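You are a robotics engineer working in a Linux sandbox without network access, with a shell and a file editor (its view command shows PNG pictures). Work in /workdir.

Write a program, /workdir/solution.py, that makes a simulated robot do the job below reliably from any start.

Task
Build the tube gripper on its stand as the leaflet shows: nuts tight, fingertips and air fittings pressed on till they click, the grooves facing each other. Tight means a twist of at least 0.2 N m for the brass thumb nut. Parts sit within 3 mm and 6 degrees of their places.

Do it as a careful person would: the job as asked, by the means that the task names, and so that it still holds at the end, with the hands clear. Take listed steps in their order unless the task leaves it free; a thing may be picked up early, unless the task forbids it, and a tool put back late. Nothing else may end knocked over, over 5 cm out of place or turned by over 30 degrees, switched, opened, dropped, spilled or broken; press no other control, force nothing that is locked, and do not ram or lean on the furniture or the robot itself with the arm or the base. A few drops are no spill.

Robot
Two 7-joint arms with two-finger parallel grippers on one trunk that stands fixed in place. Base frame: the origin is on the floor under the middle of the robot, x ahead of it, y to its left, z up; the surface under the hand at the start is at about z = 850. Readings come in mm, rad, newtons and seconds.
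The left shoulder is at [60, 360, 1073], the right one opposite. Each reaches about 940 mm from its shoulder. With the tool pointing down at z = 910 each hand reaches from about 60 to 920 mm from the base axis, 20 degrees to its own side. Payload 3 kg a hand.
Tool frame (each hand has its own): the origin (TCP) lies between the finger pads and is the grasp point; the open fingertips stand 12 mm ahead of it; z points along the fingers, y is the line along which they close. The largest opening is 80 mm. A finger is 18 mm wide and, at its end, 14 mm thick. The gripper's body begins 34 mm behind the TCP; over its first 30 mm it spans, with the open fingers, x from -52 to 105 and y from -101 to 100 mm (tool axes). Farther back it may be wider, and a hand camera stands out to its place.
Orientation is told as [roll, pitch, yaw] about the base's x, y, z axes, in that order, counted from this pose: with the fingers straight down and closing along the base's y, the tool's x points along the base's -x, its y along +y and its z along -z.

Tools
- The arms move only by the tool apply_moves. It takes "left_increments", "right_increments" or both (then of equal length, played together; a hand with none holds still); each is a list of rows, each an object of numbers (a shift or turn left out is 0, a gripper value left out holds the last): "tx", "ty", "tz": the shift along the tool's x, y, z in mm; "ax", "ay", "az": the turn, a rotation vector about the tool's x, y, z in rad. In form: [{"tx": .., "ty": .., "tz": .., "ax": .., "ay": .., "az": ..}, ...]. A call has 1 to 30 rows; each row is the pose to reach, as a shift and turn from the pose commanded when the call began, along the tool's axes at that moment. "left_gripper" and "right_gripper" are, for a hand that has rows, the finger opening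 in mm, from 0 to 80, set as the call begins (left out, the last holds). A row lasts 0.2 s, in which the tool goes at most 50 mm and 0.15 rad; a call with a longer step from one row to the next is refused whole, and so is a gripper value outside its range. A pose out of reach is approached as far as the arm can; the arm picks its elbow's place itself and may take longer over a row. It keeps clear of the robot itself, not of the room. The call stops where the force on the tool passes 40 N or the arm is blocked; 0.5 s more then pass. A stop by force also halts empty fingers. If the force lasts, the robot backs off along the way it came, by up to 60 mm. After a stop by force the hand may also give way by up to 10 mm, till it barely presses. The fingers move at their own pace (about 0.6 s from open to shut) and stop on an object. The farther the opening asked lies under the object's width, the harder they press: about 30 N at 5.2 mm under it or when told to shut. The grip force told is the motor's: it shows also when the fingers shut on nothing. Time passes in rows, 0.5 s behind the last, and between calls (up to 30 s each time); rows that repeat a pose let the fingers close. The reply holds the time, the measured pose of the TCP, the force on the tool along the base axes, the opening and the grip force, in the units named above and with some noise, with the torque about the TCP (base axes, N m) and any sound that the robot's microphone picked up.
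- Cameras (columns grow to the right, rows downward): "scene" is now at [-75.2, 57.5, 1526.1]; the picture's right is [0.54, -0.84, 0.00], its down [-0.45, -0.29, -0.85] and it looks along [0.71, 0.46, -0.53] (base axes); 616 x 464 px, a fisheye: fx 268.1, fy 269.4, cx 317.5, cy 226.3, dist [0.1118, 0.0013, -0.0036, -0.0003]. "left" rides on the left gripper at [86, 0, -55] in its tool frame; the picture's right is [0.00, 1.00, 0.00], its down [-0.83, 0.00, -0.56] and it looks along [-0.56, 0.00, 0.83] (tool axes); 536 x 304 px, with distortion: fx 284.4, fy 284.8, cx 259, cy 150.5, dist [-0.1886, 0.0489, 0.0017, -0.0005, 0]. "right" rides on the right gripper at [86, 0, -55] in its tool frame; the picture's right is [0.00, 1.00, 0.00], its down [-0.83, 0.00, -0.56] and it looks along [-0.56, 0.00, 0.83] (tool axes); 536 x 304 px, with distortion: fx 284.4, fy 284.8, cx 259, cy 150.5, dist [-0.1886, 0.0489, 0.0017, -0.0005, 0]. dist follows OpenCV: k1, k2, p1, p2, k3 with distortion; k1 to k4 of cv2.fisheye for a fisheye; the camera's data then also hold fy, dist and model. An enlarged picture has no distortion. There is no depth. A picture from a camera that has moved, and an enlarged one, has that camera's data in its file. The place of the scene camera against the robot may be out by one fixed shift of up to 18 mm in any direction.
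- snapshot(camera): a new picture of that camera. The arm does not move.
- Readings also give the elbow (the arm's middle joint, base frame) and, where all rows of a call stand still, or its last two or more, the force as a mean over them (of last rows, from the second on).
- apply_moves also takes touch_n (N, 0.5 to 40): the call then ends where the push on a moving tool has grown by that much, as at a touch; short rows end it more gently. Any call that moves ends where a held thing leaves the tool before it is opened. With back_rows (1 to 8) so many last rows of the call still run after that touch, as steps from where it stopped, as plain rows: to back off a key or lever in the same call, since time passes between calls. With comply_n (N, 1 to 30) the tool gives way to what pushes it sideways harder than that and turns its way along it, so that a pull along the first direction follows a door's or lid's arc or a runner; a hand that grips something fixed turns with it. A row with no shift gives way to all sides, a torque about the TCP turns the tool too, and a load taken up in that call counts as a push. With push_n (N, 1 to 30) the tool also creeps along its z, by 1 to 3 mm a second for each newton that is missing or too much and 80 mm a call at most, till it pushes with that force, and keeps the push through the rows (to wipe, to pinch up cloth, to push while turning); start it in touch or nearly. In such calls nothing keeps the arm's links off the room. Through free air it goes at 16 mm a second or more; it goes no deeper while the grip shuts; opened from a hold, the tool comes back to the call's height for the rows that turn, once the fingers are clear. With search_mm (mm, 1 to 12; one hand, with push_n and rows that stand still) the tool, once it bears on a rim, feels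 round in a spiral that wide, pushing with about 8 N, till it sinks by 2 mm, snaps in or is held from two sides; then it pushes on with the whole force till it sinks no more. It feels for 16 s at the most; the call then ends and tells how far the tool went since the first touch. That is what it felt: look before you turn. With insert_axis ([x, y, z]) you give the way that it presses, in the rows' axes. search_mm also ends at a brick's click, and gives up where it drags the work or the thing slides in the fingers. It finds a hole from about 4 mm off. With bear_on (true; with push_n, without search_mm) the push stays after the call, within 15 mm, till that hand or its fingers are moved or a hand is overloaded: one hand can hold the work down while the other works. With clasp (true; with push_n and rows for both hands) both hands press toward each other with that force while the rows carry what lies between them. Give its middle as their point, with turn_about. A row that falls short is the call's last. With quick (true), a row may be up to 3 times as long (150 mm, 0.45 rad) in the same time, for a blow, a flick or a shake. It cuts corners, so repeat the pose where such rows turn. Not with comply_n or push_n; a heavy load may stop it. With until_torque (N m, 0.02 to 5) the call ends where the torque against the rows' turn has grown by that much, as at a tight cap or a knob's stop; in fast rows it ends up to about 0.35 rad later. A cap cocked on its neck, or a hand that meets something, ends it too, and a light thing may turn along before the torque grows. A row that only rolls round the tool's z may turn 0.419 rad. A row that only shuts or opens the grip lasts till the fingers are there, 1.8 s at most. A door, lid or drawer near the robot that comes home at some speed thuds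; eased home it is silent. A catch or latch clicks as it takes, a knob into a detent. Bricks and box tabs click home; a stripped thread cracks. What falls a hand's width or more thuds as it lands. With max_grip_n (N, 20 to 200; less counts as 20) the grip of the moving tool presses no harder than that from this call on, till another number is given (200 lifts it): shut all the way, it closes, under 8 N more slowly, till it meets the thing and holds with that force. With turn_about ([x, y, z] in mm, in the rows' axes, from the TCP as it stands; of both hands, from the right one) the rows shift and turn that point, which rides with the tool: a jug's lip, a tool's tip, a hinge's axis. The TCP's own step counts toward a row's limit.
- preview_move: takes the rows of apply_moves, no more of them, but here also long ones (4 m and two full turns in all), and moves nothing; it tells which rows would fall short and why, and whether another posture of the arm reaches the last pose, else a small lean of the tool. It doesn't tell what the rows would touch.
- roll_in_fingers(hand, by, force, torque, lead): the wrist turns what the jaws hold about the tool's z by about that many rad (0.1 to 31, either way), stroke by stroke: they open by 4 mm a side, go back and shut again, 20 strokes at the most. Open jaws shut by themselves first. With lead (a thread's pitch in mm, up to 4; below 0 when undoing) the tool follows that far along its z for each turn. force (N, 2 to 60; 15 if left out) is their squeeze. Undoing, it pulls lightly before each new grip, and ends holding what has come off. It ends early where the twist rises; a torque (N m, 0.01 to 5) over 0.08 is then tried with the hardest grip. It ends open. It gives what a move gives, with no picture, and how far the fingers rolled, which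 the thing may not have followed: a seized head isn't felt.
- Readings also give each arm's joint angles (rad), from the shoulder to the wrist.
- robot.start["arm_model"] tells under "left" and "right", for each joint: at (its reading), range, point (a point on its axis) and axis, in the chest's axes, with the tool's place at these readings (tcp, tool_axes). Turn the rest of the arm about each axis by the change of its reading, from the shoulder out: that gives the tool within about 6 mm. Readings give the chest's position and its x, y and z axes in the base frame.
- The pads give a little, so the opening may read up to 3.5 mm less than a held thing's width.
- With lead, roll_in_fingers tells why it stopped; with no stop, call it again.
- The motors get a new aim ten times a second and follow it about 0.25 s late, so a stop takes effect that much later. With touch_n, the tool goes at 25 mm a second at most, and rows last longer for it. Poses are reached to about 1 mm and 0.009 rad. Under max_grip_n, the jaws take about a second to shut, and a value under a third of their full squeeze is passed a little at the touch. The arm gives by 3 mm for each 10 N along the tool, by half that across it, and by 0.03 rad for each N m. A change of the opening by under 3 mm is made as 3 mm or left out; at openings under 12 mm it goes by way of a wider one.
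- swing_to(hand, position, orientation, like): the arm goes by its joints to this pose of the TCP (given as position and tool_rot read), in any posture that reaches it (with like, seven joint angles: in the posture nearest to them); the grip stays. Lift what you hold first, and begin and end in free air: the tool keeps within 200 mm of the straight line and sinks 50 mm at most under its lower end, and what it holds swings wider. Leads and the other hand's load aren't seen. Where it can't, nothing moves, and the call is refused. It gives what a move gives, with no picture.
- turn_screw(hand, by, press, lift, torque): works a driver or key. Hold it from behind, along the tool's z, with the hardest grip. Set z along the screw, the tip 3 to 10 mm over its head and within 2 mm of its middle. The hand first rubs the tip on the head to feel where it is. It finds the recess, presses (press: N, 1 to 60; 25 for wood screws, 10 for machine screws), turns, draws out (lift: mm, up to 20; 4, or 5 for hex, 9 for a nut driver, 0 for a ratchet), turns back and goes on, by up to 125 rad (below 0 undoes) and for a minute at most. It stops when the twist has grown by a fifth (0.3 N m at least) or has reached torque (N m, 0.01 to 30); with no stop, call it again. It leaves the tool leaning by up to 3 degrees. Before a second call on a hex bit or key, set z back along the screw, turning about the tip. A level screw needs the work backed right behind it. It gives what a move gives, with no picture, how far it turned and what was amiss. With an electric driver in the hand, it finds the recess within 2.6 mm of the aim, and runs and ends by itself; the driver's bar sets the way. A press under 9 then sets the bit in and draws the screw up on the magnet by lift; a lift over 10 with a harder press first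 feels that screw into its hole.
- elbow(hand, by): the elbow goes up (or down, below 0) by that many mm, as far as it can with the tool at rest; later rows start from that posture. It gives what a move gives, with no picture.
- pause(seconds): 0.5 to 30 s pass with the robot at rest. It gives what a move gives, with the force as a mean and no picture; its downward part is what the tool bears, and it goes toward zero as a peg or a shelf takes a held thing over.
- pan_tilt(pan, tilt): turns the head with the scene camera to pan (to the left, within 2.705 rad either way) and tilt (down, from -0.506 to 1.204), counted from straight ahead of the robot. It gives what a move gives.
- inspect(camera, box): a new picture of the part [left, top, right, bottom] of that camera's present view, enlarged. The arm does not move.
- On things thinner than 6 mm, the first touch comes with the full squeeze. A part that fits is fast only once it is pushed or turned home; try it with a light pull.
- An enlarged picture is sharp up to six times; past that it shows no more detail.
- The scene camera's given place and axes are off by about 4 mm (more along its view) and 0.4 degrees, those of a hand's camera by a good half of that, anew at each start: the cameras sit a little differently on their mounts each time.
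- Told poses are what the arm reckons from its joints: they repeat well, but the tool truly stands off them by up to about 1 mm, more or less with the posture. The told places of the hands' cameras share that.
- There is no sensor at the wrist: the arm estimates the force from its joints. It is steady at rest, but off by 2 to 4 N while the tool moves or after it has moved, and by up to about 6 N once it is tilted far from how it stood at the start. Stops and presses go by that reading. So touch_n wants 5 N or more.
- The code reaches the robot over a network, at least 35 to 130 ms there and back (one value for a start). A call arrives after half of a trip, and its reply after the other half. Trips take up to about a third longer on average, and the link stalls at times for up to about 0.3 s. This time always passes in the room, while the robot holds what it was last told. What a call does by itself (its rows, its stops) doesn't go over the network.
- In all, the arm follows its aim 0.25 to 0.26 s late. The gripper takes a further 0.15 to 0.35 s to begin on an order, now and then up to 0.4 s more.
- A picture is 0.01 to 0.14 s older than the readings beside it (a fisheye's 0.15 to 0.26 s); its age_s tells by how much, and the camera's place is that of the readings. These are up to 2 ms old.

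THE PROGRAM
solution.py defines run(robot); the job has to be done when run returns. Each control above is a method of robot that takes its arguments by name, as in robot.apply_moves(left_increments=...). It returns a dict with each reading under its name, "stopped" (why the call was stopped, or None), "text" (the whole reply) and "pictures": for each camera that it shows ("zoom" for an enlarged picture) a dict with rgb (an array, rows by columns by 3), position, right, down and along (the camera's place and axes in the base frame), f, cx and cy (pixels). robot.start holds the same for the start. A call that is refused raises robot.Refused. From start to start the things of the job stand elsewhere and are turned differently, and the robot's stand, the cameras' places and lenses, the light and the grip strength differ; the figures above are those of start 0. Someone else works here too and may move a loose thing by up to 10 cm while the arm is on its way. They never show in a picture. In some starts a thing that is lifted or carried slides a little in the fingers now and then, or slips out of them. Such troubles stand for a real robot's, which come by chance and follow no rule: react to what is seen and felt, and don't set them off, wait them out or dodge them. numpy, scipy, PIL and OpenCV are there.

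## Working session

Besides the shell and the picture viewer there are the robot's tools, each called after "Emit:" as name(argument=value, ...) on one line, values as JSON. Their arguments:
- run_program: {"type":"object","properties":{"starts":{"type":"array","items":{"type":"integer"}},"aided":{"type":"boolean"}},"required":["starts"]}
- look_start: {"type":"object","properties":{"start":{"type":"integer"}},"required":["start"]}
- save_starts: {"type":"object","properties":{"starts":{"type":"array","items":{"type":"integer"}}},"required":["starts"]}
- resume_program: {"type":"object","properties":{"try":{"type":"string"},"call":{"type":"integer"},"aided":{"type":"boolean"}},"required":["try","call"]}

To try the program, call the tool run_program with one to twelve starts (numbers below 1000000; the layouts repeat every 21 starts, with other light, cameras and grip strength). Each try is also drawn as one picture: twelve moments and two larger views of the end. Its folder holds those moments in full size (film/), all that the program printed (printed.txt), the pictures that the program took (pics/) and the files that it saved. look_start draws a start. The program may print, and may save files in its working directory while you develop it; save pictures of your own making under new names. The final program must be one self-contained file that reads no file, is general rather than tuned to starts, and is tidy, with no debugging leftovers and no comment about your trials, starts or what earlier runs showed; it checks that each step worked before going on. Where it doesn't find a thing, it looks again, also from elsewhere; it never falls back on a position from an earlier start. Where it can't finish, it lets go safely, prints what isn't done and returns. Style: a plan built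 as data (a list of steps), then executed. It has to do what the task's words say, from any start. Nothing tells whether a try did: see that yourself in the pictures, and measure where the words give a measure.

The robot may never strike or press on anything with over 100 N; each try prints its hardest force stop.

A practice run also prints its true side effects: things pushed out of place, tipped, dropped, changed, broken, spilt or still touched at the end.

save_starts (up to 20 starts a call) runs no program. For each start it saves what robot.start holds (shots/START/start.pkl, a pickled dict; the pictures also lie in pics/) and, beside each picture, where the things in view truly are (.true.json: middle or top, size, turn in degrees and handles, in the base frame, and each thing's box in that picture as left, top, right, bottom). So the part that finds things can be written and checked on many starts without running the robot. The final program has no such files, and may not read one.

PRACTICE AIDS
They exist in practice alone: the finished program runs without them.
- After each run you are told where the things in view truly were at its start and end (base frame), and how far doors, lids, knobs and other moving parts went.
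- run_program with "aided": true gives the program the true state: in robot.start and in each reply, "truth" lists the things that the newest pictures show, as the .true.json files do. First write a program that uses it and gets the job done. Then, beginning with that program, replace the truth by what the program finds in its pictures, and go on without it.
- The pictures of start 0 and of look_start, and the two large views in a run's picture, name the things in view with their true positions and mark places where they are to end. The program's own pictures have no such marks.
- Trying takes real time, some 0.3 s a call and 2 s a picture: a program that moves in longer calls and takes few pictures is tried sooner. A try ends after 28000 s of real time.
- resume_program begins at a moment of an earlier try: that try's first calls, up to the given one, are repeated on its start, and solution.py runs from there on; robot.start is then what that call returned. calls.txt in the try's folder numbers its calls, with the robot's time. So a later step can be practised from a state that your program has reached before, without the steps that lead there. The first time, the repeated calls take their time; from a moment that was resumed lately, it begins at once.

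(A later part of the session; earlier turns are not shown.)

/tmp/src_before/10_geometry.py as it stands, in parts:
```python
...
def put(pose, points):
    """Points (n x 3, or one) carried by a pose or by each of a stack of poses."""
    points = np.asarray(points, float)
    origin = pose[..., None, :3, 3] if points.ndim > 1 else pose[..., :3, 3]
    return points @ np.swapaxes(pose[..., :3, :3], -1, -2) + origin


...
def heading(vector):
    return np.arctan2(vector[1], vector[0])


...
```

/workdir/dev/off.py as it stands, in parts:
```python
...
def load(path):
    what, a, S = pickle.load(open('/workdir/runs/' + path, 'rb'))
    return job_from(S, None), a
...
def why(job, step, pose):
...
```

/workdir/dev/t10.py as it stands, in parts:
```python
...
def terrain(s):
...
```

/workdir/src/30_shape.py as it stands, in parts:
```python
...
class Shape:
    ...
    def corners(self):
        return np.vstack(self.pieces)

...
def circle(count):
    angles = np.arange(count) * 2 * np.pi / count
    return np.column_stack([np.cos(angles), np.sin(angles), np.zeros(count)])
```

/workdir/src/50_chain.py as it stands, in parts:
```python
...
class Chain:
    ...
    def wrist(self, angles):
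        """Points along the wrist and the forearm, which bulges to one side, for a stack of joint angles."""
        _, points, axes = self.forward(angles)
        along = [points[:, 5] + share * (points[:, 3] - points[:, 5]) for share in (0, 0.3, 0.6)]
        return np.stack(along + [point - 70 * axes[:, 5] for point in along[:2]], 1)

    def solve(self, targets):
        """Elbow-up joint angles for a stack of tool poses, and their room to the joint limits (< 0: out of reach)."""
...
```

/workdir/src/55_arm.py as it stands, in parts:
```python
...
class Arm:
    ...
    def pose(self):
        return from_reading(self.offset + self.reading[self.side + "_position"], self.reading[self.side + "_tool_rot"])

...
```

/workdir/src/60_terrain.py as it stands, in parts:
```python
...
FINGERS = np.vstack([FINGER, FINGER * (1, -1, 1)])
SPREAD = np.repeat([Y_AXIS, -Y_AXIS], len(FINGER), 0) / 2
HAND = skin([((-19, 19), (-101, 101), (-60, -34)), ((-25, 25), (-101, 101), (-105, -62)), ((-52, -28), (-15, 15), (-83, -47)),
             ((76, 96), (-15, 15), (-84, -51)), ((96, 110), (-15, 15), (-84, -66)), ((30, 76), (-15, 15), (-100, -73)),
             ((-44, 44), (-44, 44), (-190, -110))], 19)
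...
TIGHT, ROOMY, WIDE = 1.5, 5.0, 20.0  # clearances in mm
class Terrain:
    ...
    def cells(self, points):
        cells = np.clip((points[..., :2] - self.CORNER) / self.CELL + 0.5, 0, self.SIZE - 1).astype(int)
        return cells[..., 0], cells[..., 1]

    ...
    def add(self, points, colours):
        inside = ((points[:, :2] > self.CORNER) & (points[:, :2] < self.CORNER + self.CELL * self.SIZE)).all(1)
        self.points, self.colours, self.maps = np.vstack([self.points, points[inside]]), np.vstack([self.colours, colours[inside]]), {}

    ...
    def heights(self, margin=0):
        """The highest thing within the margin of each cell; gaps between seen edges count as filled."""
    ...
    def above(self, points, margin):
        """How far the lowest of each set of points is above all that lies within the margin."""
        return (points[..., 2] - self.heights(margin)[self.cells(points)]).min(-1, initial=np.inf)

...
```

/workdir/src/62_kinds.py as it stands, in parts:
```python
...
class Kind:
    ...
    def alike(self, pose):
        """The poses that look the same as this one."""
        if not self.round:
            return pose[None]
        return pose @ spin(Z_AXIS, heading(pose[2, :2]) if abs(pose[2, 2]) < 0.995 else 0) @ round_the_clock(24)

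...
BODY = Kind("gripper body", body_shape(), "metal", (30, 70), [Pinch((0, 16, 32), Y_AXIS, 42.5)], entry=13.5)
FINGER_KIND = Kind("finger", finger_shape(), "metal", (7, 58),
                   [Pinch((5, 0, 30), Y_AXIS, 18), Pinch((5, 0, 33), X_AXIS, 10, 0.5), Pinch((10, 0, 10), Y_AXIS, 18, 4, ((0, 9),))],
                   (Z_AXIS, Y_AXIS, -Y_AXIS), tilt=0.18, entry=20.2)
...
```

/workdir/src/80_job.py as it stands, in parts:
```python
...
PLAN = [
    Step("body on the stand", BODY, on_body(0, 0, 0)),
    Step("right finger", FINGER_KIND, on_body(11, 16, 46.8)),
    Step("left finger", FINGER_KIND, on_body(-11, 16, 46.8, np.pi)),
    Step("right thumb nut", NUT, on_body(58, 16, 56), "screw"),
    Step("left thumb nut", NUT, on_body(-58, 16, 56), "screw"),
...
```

View /workdir/runs/024_start10/film.png

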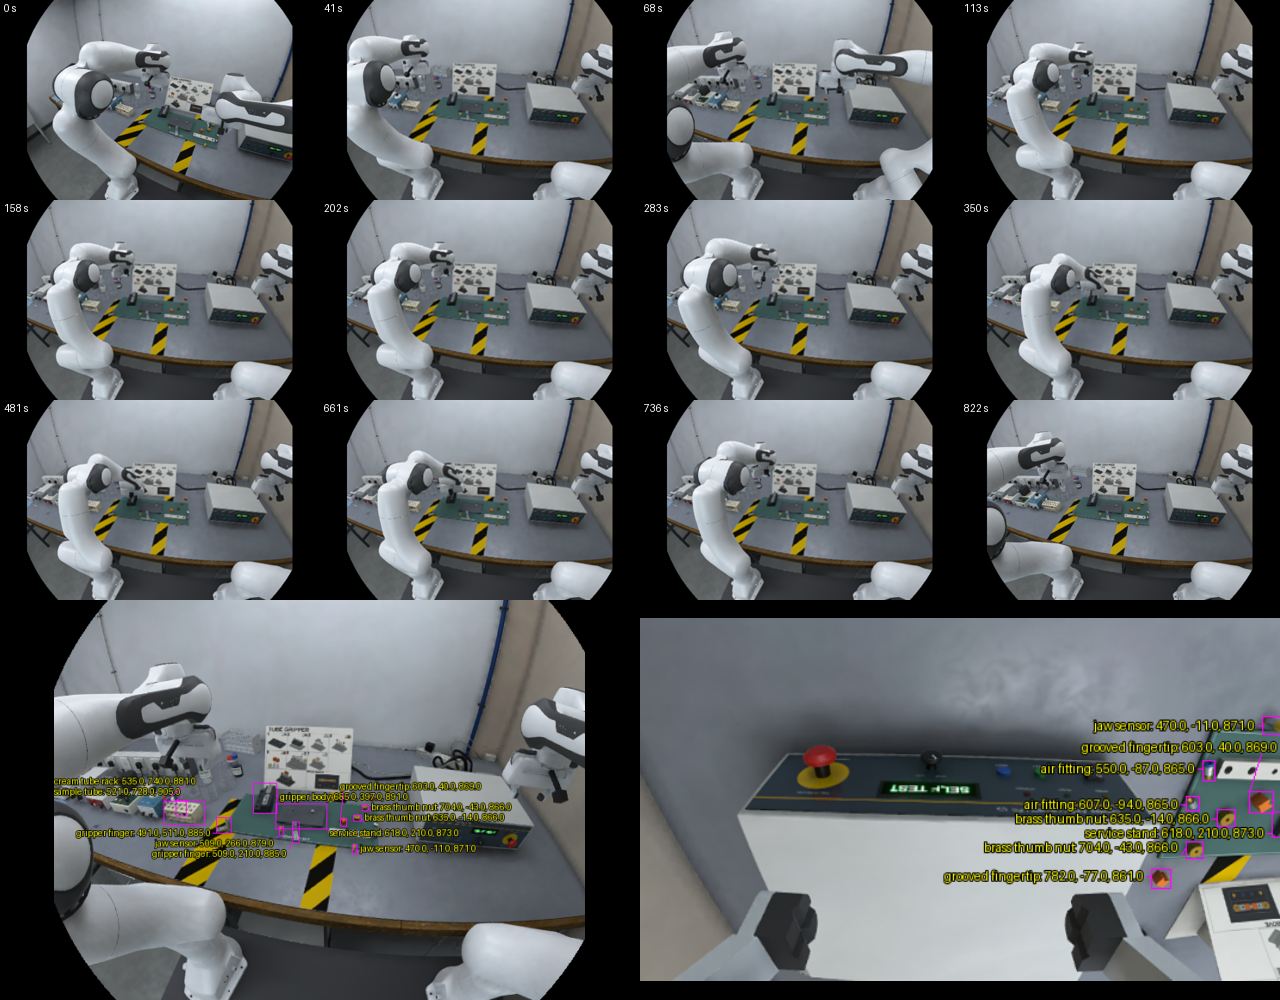

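View /workdir/runs/024_start10/stuck_0562.png

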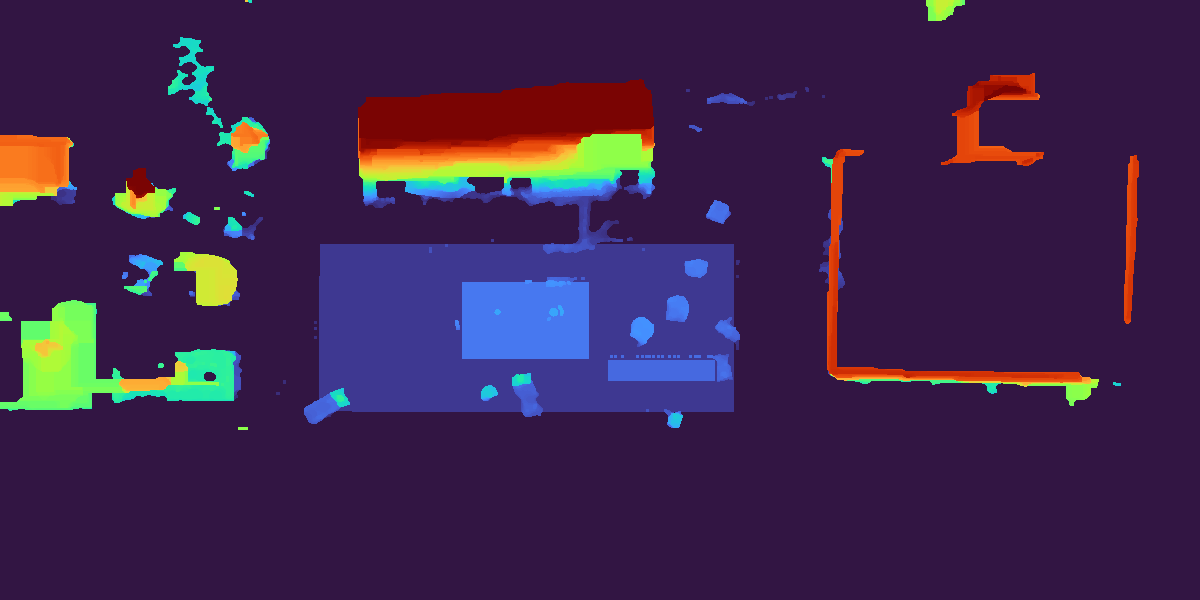

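```bash
cd /workdir/dev; cat > t16.py <<'EOF'
from off import *
job, a = load('024_start10/state/0562_stuck.pkl')
P = job.terrain.points
for c in [(509,210),(509,266),(491,511)]:
    near = norm(P[:, :2] - c, axis=1) < 35
    Q = P[near]; top = Q[np.argsort(-Q[:, 2])[:8]]
    print(c, near.sum(), top.round(0).tolist())
H = job.terrain.heights()
for x in range(560, 480, -6):
    print(x, [int(H[job.terrain.cells(np.array([x, y]))]) for y in range(290, 170, -6)])
print(BODY.shape.radius, BODY.shape.corners.min(0), BODY.shape.corners.max(0), len(BODY.shape.points))
print(FINGER_KIND.shape.corners.min(0), FINGER_KIND.shape.corners.max(0))
EOF
python t16.py; cat ../src/30_shape.py ../src/32_models.py
```

```text
(509, 210) 924 [[531.0, 218.0, 911.0], [530.0, 219.0, 910.0], [533.0, 218.0, 910.0], [531.0, 217.0, 910.0], [530.0, 218.0, 910.0], [529.0, 219.0, 910.0], [533.0, 219.0, 910.0], [530.0, 220.0, 910.0]]
(509, 266) 662 [[516.0, 270.0, 898.0], [507.0, 264.0, 898.0], [516.0, 271.0, 898.0], [517.0, 269.0, 898.0], [507.0, 264.0, 898.0], [516.0, 269.0, 898.0], [515.0, 273.0, 898.0], [516.0, 272.0, 898.0]]
(491, 511) 2508 [[505.0, 489.0, 914.0], [505.0, 489.0, 914.0], [504.0, 488.0, 913.0], [501.0, 486.0, 913.0], [504.0, 489.0, 913.0], [503.0, 487.0, 913.0], [503.0, 486.0, 913.0], [502.0, 486.0, 913.0]]
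560 [859, 859, 859, 859, 859, 859, 859, 859, 859, 859, 859, 859, 859, 859, 859, 859, 859, 859, 859, 859]
554 [859, 859, 859, 859, 859, 859, 859, 859, 859, 859, 859, 859, 859, 859, 859, 859, 859, 859, 859, 859]
548 [859, 859, 859, 859, 859, 859, 859, 859, 859, 859, 859, 859, 859, 859, 859, 859, 859, 859, 859, 859]
542 [859, 859, 859, 859, 859, 859, 859, 859, 859, 859, 859, 859, 859, 859, 859, 859, 859, 859, 859, 859]
536 [859, 859, 859, 859, 859, 859, 859, 859, 859, 859, 859, 903, 909, 900, 896, 859, 859, 859, 859, 859]
530 [859, 859, 859, 859, 859, 859, 859, 859, 859, 859, 901, 903, 910, 902, 900, 859, 859, 859, 859, 859]
524 [859, 859, 859, 859, 859, 859, 859, 859, 859, 859, 898, 900, 899, 899, 897, 869, 859, 859, 859, 859]
518 [859, 859, 859, 898, 897, 893, 859, 859, 859, 859, 859, 870, 872, 868, 868, 869, 859, 859, 859, 859]
512 [859, 859, 859, 897, 897, 894, 894, 859, 859, 859, 859, 867, 868, 868, 868, 869, 864, 859, 859, 859]
506 [859, 859, 859, 896, 897, 894, 889, 859, 859, 859, 859, 859, 868, 868, 867, 867, 866, 859, 859, 859]
500 [859, 859, 859, 880, 872, 859, 859, 859, 859, 859, 859, 859, 859, 867, 867, 867, 859, 859, 859, 859]
494 [859, 859, 859, 859, 859, 859, 859, 859, 859, 859, 859, 859, 859, 868, 868, 867, 868, 859, 859, 859]
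488 [859, 859, 859, 859, 859, 859, 859, 859, 859, 859, 859, 859, 859, 868, 868, 868, 868, 865, 859, 859]
482 [859, 859, 859, 859, 859, 859, 859, 859, 859, 859, 859, 859, 859, 867, 869, 867, 866, 866, 859, 859]
86.42002603563597 [-71.64 -36.8    0.  ] [71.64 37.14 66.  ] 422
[ 0.18 -8.72  0.  ] [55.4   8.72 54.  ]
# ---------------------------------------------------------------- shapes

class Shape:
    """A thing's edges, its colours and the convex solids that it is made of.

    An edge is sampled every step mm, as rows of: point, piece of edge, outward direction of a fillet, radius of a fillet or rod.
    """

    def __init__(self, step):
        self.step, self.edges = step, np.zeros((0, 10))
        self.paints, self.pieces, self.solids = [], [], []

    def mark(self, points, pieces, outward=(0, 0, 0), radius=0.0):
        rows = np.zeros((len(points), 10))
        rows[:, :3], rows[:, 3:6], rows[:, 6:9], rows[:, 9] = points, pieces, outward, radius
        self.edges = np.vstack([self.edges, rows])

    def line(self, start, end, trim=0.6, outward=(0, 0, 0), radius=0.0):
        way = np.subtract(end, start)
        length = norm(way) - 2 * trim
        count = max(1, round(length / self.step))
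        self.mark(start + np.outer(trim + length * (np.arange(count) + 0.5) / count, unit(way)), unit(way) * length / count, outward, radius)

    def ring(self, x, y, z, radius):
        spokes = circle(max(8, round(2 * np.pi * radius / self.step)))
        self.mark(radius * spokes + (x, y, z), np.cross(Z_AXIS, spokes) * 2 * np.pi * radius / len(spokes))

    def rim(self, outline, z, trim=0.6):
        for start, end in zip(outline, outline[1:] + outline[:1]):
            self.line((*start, z), (*end, z), trim)

    def solid(self, corners):
        self.pieces.append(np.array(corners, float))
        self.solids.append(hull(corners))

    def block(self, xs, ys, zs, fillet=0.0, corner=0.0, bottom=False):
        """A box whose upright edges are rounded by corner, and its top and bottom edges by fillet."""
        middle, half = np.mean([xs, ys, zs], 1), np.ptp([xs, ys, zs], 1) / 2
        for way, a, b in product(np.eye(3), (-1, 1), (-1, 1)):
            outward = a * np.roll(way, 1) + b * np.roll(way, 2)
            radius, trim = (corner, fillet) if way[2] else (fillet, corner)
            if bottom or outward[2] >= 0:
                axis = middle + outward * (half - radius)
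                self.line(axis - way * half, axis + way * half, trim + 0.5, unit(outward), radius)
        self.solid(middle + (half - 0.3 * np.array([corner, corner, fillet])) * list(product((-1, 1), repeat=3)))

    def rod(self, x, y, zs, radius, rims=(), colour=None):
        for end in rims:
            self.ring(x, y, zs[end], radius)
        for side in (-1, 1):
            self.line((x, y, zs[0]), (x, y, zs[1]), 0.2, radius=side * radius)
        self.solid(np.vstack([radius * circle(12) + (x, y, z) for z in zs]))
        if colour:
            self.paints.append((colour, radius * circle(12) + (x, y, np.mean(zs))))

    def joined(self, other, pose):
        """This shape with another set on it at that pose."""
        both, turn = Shape(self.step), pose[:3, :3].T
        both.edges, both.paints = self.edges, self.paints
        both.mark(put(pose, other.edges[:, :3]), other.edges[:, 3:6] @ turn, other.edges[:, 6:9] @ turn, other.edges[:, 9])
        both.pieces, both.solids = self.pieces + [put(pose, piece) for piece in other.pieces], self.solids + other.solids_at(pose)
        return both

    def solids_at(self, pose):
        return [planes @ inv(pose) for planes in self.solids]

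    @cached_property
    def corners(self):
        return np.vstack(self.pieces)

    @cached_property
    def points(self):
        """Points along all its edges."""
        return np.vstack([self.corners, self.edges[::2, :3]])

    @cached_property
    def middle(self):
        return (self.corners.min(0) + self.corners.max(0)) / 2

    @cached_property
    def radius(self):
        return norm(self.corners - self.middle, axis=1).max()

    def outline(self, eye):
        """The edge points as seen from the eye (or from each of a stack), the piece of edge at each, and which of them show."""
        axis, pieces, outward, radius = np.hsplit(self.edges, [3, 6, 9])
        across = np.cross(unit(pieces), eye[..., None, :] - axis)
        near = np.minimum(np.abs(radius) / np.maximum(norm(across, axis=-1, keepdims=True), 1e-6), 1)
        side = np.sign((across * outward).sum(-1, keepdims=True) + 1e-6 * radius)
        grazed = near * unit(np.cross(across, pieces)) + side * np.sqrt(1 - near ** 2) * unit(across)
        on_fillet = (grazed * outward).sum(-1, keepdims=True) >= 0.707 * norm(outward, axis=1, keepdims=True)
        points = axis + np.abs(radius) * np.where(on_fillet, grazed, outward)
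        return points, pieces, ~hidden(points, eye, self.solids)


def circle(count):
    angles = np.arange(count) * 2 * np.pi / count
    return np.column_stack([np.cos(angles), np.sin(angles), np.zeros(count)])
def board_shape():
    shape = Shape(10)
    shape.block((-125, 125), (-310, 310), (-8, 0))
    shape.step = 3
    shape.block((-79, -48.5), (-282, -122), (0, 12), corner=2)
    for y, radius in ((-135, 4.3), (-179, 4.3), (-223, 6.3), (-267, 6.3)):
        shape.ring(-64, y, 12, radius)
    return shape


def stand_shape():
    shape = Shape(4)
    shape.block((-95, 95), (-57.5, 57.5), (0, 16.5), fillet=2.5, corner=2.5)
    shape.step = 1.5
    for x, radius in ((-42, 4), (42, 6)):
        shape.rod(x, 12.5, (16.5, 28.3), radius)
        shape.ring(x, 12.5, 30, radius - 1.5)
    return shape


def body_shape():
    shape = Shape(4)
    shape.block((-72, 72), (-38, 38), (0, 19), corner=4, bottom=True)
    shape.block((-72, 72), (-5, 37.5), (19, 39.3), fillet=1.2, corner=1.2)
    for side in (-1, 1):
        shape.step = 3
        shape.block((8.2 * side, 68.1 * side), (5.05, 26.95), (41, 46.8))
        shape.step = 1.8
        shape.rod(58 * side, 16, (46.8, 66), 3)
        shape.ring(58 * side, 16, 67, 1.95)
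        shape.rod(32 * side, 16, (46.8, 52.8), 2)
        shape.ring(18 * side, -26, 19, 4.1)
        shape.ring(54 * side, -26, 19, 6.15)
    shape.paints.append(("dark", np.array(list(product((-66, -36, 0, 36, 66), (-30, -18), (19,))))))
    return shape


def finger_shape():
    shape = Shape(2)
    shape.block((0, 56), (-9.05, 9.05), (0, 9), corner=2, bottom=True)
    shape.block((0, 10), (-8.9, 8.9), (9, 42.2), fillet=0.6, corner=0.6)
    shape.block((2.5, 7.5), (-5, 5), (42.2, 52.8))
    shape.block((3.7, 6.3), (-3.8, 3.8), (52.8, 54))
    for (x, radius), z in product(((21, 2.2), (47, 3.2)), (0, 9)):
        shape.ring(x, 0, z, radius)
    return shape


def tip_shape():
    shape = Shape(1.5)
    outline = [(9.6, -10), (-9.6, -10), (-9.6, -6), (-3.8, 0), (-9.6, 6), (-9.6, 10), (9.6, 10)]
    shape.rim(outline, 0)
    shape.rim(outline, 22)
    shape.rim([(0.2, -5.2), (5.6, -5.2), (5.6, 5.2), (0.2, 5.2)], 0)
    for corner in outline:
        shape.line((*corner, 0), (*corner, 22))
    for side in (-1, 1):
        shape.solid([(x, side * y, z) for x, y in ((9.6, -1), (9.6, 10), (-9.6, 10), (-9.6, 6), (-2.8, -1)) for z in (0, 22)])
    shape.paints.append(("orange", np.array([(4, 10, 11), (4, -10, 11), (9.6, 0, 11), (-9.6, 8, 11), (-9.6, -8, 11), (4, 0, 22), (-3, 7, 0), (-3, -7, 0)])))
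    return shape


def nut_shape():
    shape = Shape(1.5)
    shape.rod(0, 0, (4, 16), 12.6, rims=(0, 1))
    shape.rod(0, 0, (0, 4), 7, rims=(0,))
    shape.ring(0, 0, 16, 3.2)
    shape.ring(0, 0, 0, 3.2)
    shape.paints.append(("yellow", np.vstack([radius * circle(8) + (0, 0, z) for radius, z in ((9.5, 4), (12.6, 10), (9.5, 16))])))
    return shape


def fitting_shape():
    shape = Shape(1.2)
    shape.rod(0, 0, (1.2, 10), 4, colour="yellow")
    shape.ring(0, 0, 0, 3.1)
    shape.solid(np.vstack([3 * circle(6) + (0, 0, z) for z in (0, 1.2)]))
    shape.rod(0, 0, (10, 23.6), 7, rims=(0, 1))
    shape.rod(0, 0, (24, 28), 6.2, rims=(1,), colour="blue")
    shape.paints.append(("blue", 5 * circle(8) + (0, 0, 28)))
    return shape


def sensor_shape():
    shape = Shape(1.5)
    shape.rod(0, 0, (1.2, 22), 6)
    shape.ring(0, 0, 3.2, 6)
    shape.solid(np.vstack([4.8 * circle(12) + (0, 0, z) for z in (0, 1.2)]))
    shape.rod(0, 0, (22, 37), 6.85, rims=(0,), colour="yellow")
    shape.rod(0, 0, (38, 43), 4, rims=(1,), colour="yellow")
    return shape


def pads_shape(gap):
    """The hand's own pads and fingers, in the tool's frame."""
    shape = Shape(1)
    for side in (-1, 1):
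        face, inner, seam, back = (side * (gap / 2 + depth) for depth in (0.5, 3, 9.0, 14))
        shape.solid(list(product((-9, 9), (face, back), (-6, 9.1))))
        shape.solid([(x, side * (gap / 2 + y), z) for x in (-10.5, 10.5) for y, z in ((10, -7), (15, -7), (25, -23), (25, -34), (12, -34))])
        shape.line((9, seam, -6), (9, seam, 9.1), 1.5)
        for x, z in ((9, 9.1), (9, -6), (-9, -6)):
            shape.line((x, inner, z), (x, seam, z))
    return shape
```

```bash
cd /workdir/dev; cat > t17.py <<'EOF'
from off import *
import sys
def tmap(job, c, name, r=260):
    H = job.terrain.heights(); i, j = job.terrain.cells(np.array(c[:2], float)); n = int(r / 1.5)
    im = cv2.applyColorMap(np.clip((H - 850) * 1.5, 0, 255).astype(np.uint8), cv2.COLORMAP_TURBO)
    cv2.circle(im, (int(j), int(i)), 3, (255, 255, 255), -1)
    im = cv2.copyMakeBorder(im, n, n, n, n, 0)[i:i + 2 * n, j:j + 2 * n][::-1, ::-1]
    return cv2.resize(im, None, fx=1.5, fy=1.5, interpolation=cv2.INTER_NEAREST)
if __name__ == '__main__':
    ims = []
    for f in sys.argv[1:]:
        job, (i, pose) = load(f); step = PLAN[i]
        print(f, step.name, pose[:3, 3], pose[2, :3], np.degrees(heading(pose[:3, 0])), 'work', job.work[:3, 3], np.degrees(heading(job.work[:3, 0])))
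        why(job, step, pose)
        ims.append(tmap(job, pose[:3, 3], f))
    cv2.imwrite('/tmp/m.png', np.hstack(ims))
EOF
python t17.py 024_start0/state/0527_nomove.pkl 024_start11/state/0579_nomove.pkl 024_start14/state/0101_nomove.pkl
```

```text
024_start0/state/0527_nomove.pkl left thumb nut [877.78 155.56 859.08] [-0.01  0.    1.  ] -99.5884498943842 work [780.73 155.32 857.65] -89.2508401341193
take left 0 min inf {}
take right 0 min inf {}
seat left 190 min 0.0 many
seat right 0 min inf {}
024_start11/state/0579_nomove.pkl left fingertip [791.17  84.32 861.04] [-0.  1.  0.] 75.51065933833826 work [669.42  61.58 859.54] -90.27813672558396
take left 0 min inf {}
take right 0 min inf {}
seat left 7 min 0.1 {-90: (0, 0)}
seat right 7 min 0.1 {90: (0, 0)}
024_start14/state/0101_nomove.pkl body on the stand [731.65 415.83 859.54] [0.   0.01 1.  ] -87.85012559553407 work [625.28 157.86 859.  ] -89.39222997296186
take left 0 min inf {}
take right 0 min inf {}
seat left 7 min 0.1 {-90: (0, 0)}
seat right 7 min 0.1 {90: (0, 0)}
```

View /tmp/m.png

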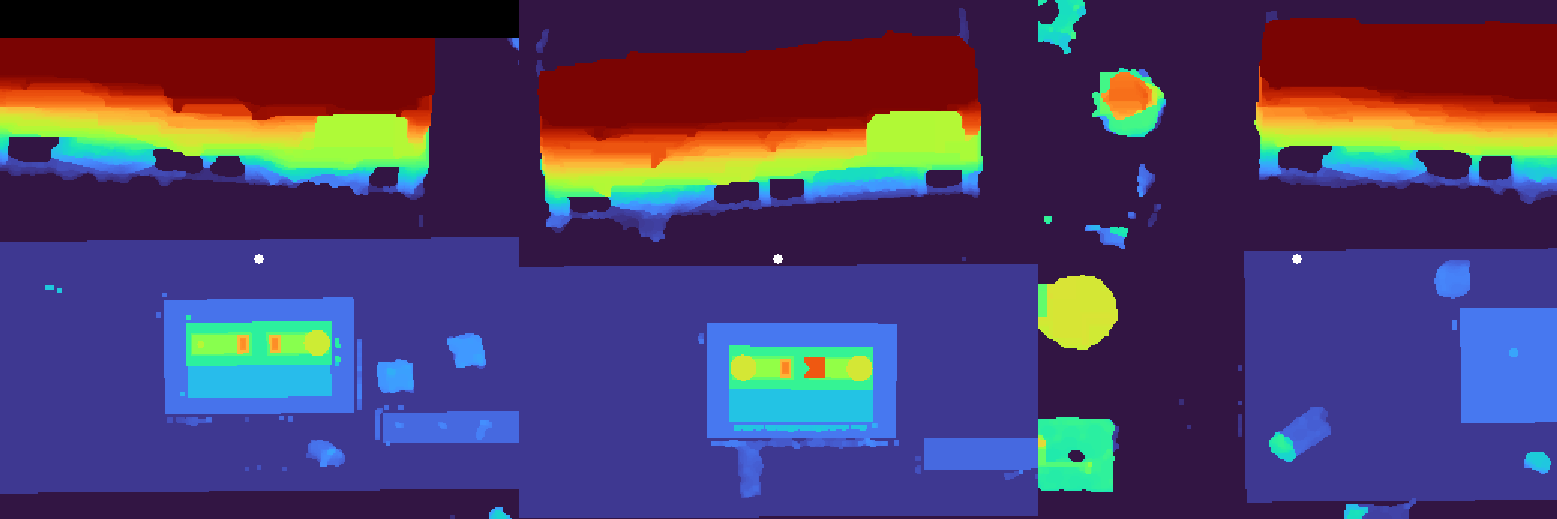

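```bash
cd /workdir/dev; cat >> off.py <<'EOF'
def detail(job, step, pose, n=14, lean=1.3):
    kind = step.kind; G, W, D = kind.grasps; S = kind.alike(pose); t = job.terrain
    T = (S[:, None] @ G).reshape(-1, 4, 4); Wd = np.tile(W, len(S))
    ok = (-T[:, 2, 2] > np.cos(lean)) & (np.abs(T[:, 2, 1]) < .5); T, Wd = T[ok], Wd[ok]
    f = np.concatenate([t.above(put(T[i:i+200], FINGERS + Wd[i:i+200, None, None] * SPREAD), TIGHT) - TIGHT / 2 for i in range(0, len(T), 200)])
    h = np.concatenate([t.above(put(T[i:i+200], HAND), TIGHT + 7) - (TIGHT + 7) / 2 for i in range(0, len(T), 200)])
    for arm in job.arms:
        keep = np.argsort(-np.minimum(f, h))[:600]
        ang, room = arm.chain.solve(T[keep]); wr = t.above(arm.chain.wrist(ang), 45)
        print(arm.side); c = 0; seen = set()
        for k, a, r, w in zip(keep, ang, room, wr):
            key = (int(round(np.degrees(heading(-T[k][:3, 0])))), int(round(np.degrees(np.arccos(min(1, -T[k][2, 2])) * np.sign(T[k][2, 0] + 1e-6)))))
            if r < 0 or key in seen: continue
            seen.add(key); c += 1
            print('  head/slant', key, 'w', Wd[k], 'tcp', T[k][:3, 3].round(), 'fingers %.1f hand %.1f room %.2f wrist %.0f' % (f[k], h[k], r, w), a)
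            if c >= n: break
EOF
cat > t18.py <<'EOF'
from off import *
for f in sys.argv[1:]:
    job, (i, pose) = load(f); step = PLAN[i]; print(f); detail(job, step, pose, 8)
EOF
python t18.py 024_start0/state/0527_nomove.pkl 024_start11/state/0579_nomove.pkl 024_start14/state/0101_nomove.pkl
```

```text
024_start0/state/0527_nomove.pkl
left
  head/slant (170, 15) w 25.2 tcp [879. 155. 881.] fingers 6.9 hand -19.9 room 0.23 wrist 83 [ 0.24  1.13  0.02  0.85 -0.06  0.9  -3.03]
  head/slant (-175, 15) w 25.2 tcp [879. 156. 881.] fingers 6.9 hand -20.0 room 0.19 wrist 85 [ 0.25  1.15  0.01  0.81 -0.14  0.94 -2.72]
  head/slant (155, 15) w 25.2 tcp [880. 154. 877.] fingers 3.0 hand -23.6 room 0.20 wrist 79 [ 0.22  1.15  0.03  0.82  0.01  0.91 -3.35]
  head/slant (-160, 15) w 25.2 tcp [880. 156. 877.] fingers 3.0 hand -23.8 room 0.05 wrist 84 [ 0.27  1.22  0.    0.67 -0.19  1.04 -2.44]
right
024_start11/state/0579_nomove.pkl
left
  head/slant (166, 20) w 19.2 tcp [803.  81. 871.] fingers 4.6 hand 6.1 room 0.70 wrist 44 [ 0.32  0.86  0.05  1.41 -0.13  0.53 -2.95]
  head/slant (166, 15) w 19.2 tcp [801.  82. 870.] fingers 3.9 hand -2.7 room 0.68 wrist 57 [ 0.32  0.88  0.05  1.34 -0.1   0.67 -2.97]
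  head/slant (166, 25) w 19.2 tcp [803.  81. 871.] fingers 4.3 hand -10.1 room 0.69 wrist 74 [ 0.32  0.84  0.04  1.49 -0.17  0.39 -2.91]
  head/slant (-14, 0) w 19.2 tcp [807.  80. 870.] fingers 6.2 hand -16.3 room 0.19 wrist 90 [ 0.34  1.12  0.04  0.81 -0.04  1.21  0.12]
  head/slant (-14, -5) w 19.2 tcp [806.  81. 870.] fingers 5.7 hand -25.9 room 0.42 wrist 81 [ 0.33  1.01  0.05  1.04 -0.06  1.01  0.13]
  head/slant (166, 10) w 19.2 tcp [797.  83. 869.] fingers -3.8 hand -26.7 room 0.63 wrist 69 [ 0.32  0.91  0.05  1.25 -0.08  0.81 -2.99]
  head/slant (166, 30) w 19.2 tcp [802.  82. 871.] fingers 4.1 hand -33.2 room 0.55 wrist 60 [ 0.33  0.82  0.02  1.55 -0.22  0.25 -2.85]
  head/slant (-14, -10) w 19.2 tcp [805.  81. 871.] fingers 5.4 hand -35.9 room 0.57 wrist 71 [ 0.33  0.94  0.05  1.19 -0.08  0.84  0.15]
right
  head/slant (166, 30) w 19.2 tcp [802.  82. 871.] fingers 4.1 hand -33.2 room 0.10 wrist 44 [ 0.6   1.24 -0.01  0.72 -0.5   0.89 -2.03]
  head/slant (166, 35) w 19.2 tcp [801.  82. 871.] fingers 3.8 hand -55.5 room 0.22 wrist 37 [ 0.61  1.18 -0.02  0.84 -0.63  0.8  -1.91]
  head/slant (166, 40) w 19.2 tcp [794.  84. 865.] fingers -4.7 hand -61.4 room 0.33 wrist 27 [ 0.62  1.14 -0.03  0.95 -0.78  0.73 -1.76]
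  head/slant (166, 45) w 19.2 tcp [799.  82. 870.] fingers 3.5 hand -64.3 room 0.35 wrist 25 [ 0.63  1.13 -0.04  0.97 -0.91  0.71 -1.66]
  head/slant (166, 50) w 19.2 tcp [802.  82. 867.] fingers 0.8 hand -76.7 room 0.36 wrist 16 [ 0.64  1.14 -0.06  0.98 -1.04  0.69 -1.53]
  head/slant (-14, -25) w 19.2 tcp [796.  83. 868.] fingers -6.8 hand -79.2 room 0.00 wrist 48 [ 0.6   1.29  0.    0.62 -0.4   0.98  1.03]
  head/slant (-14, -30) w 19.2 tcp [802.  82. 871.] fingers 4.1 hand -85.4 room 0.10 wrist 44 [ 0.6   1.23 -0.01  0.72 -0.5   0.89  1.11]
  head/slant (76, -30) w 22.0 tcp [802.  83. 871.] fingers -3.8 hand -89.0 room 0.11 wrist 81 [ 0.43  1.24  0.12  0.73  0.37  0.86 -1.06]
024_start14/state/0101_nomove.pkl
left
  head/slant (-88, -20) w 42.5 tcp [747. 423. 899.] fingers 24.2 hand -16.0 room 0.97 wrist 240 [-0.17  0.65  0.    1.59  0.42  0.98 -1.95]
  head/slant (92, 20) w 42.5 tcp [747. 423. 899.] fingers 24.2 hand -16.0 room 0.89 wrist 240 [-0.17  0.65  0.    1.59  0.42  0.98  1.19]
  head/slant (92, 15) w 42.5 tcp [747. 415. 901.] fingers 27.3 hand -17.2 room 0.80 wrist 244 [-0.13  0.63  0.    1.61  0.33  0.94  1.27]
  head/slant (-88, -15) w 42.5 tcp [747. 415. 901.] fingers 27.3 hand -17.2 room 0.99 wrist 244 [-0.13  0.63  0.    1.61  0.33  0.94 -1.87]
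  head/slant (92, 25) w 42.5 tcp [747. 424. 898.] fingers 23.2 hand -17.8 room 0.95 wrist 237 [-0.19  0.66  0.01  1.57  0.51  1.03  1.13]
  head/slant (-88, -25) w 42.5 tcp [747. 424. 898.] fingers 23.2 hand -17.8 room 0.95 wrist 237 [-0.19  0.66  0.01  1.57  0.51  1.03 -2.01]
  head/slant (-88, -10) w 42.5 tcp [747. 418. 901.] fingers 26.9 hand -17.9 room 1.00 wrist 245 [-0.12  0.62 -0.    1.62  0.23  0.91 -1.79]
  head/slant (92, 10) w 42.5 tcp [747. 418. 901.] fingers 26.9 hand -17.9 room 0.73 wrist 245 [-0.12  0.62 -0.    1.62  0.23  0.91  1.35]
right
```

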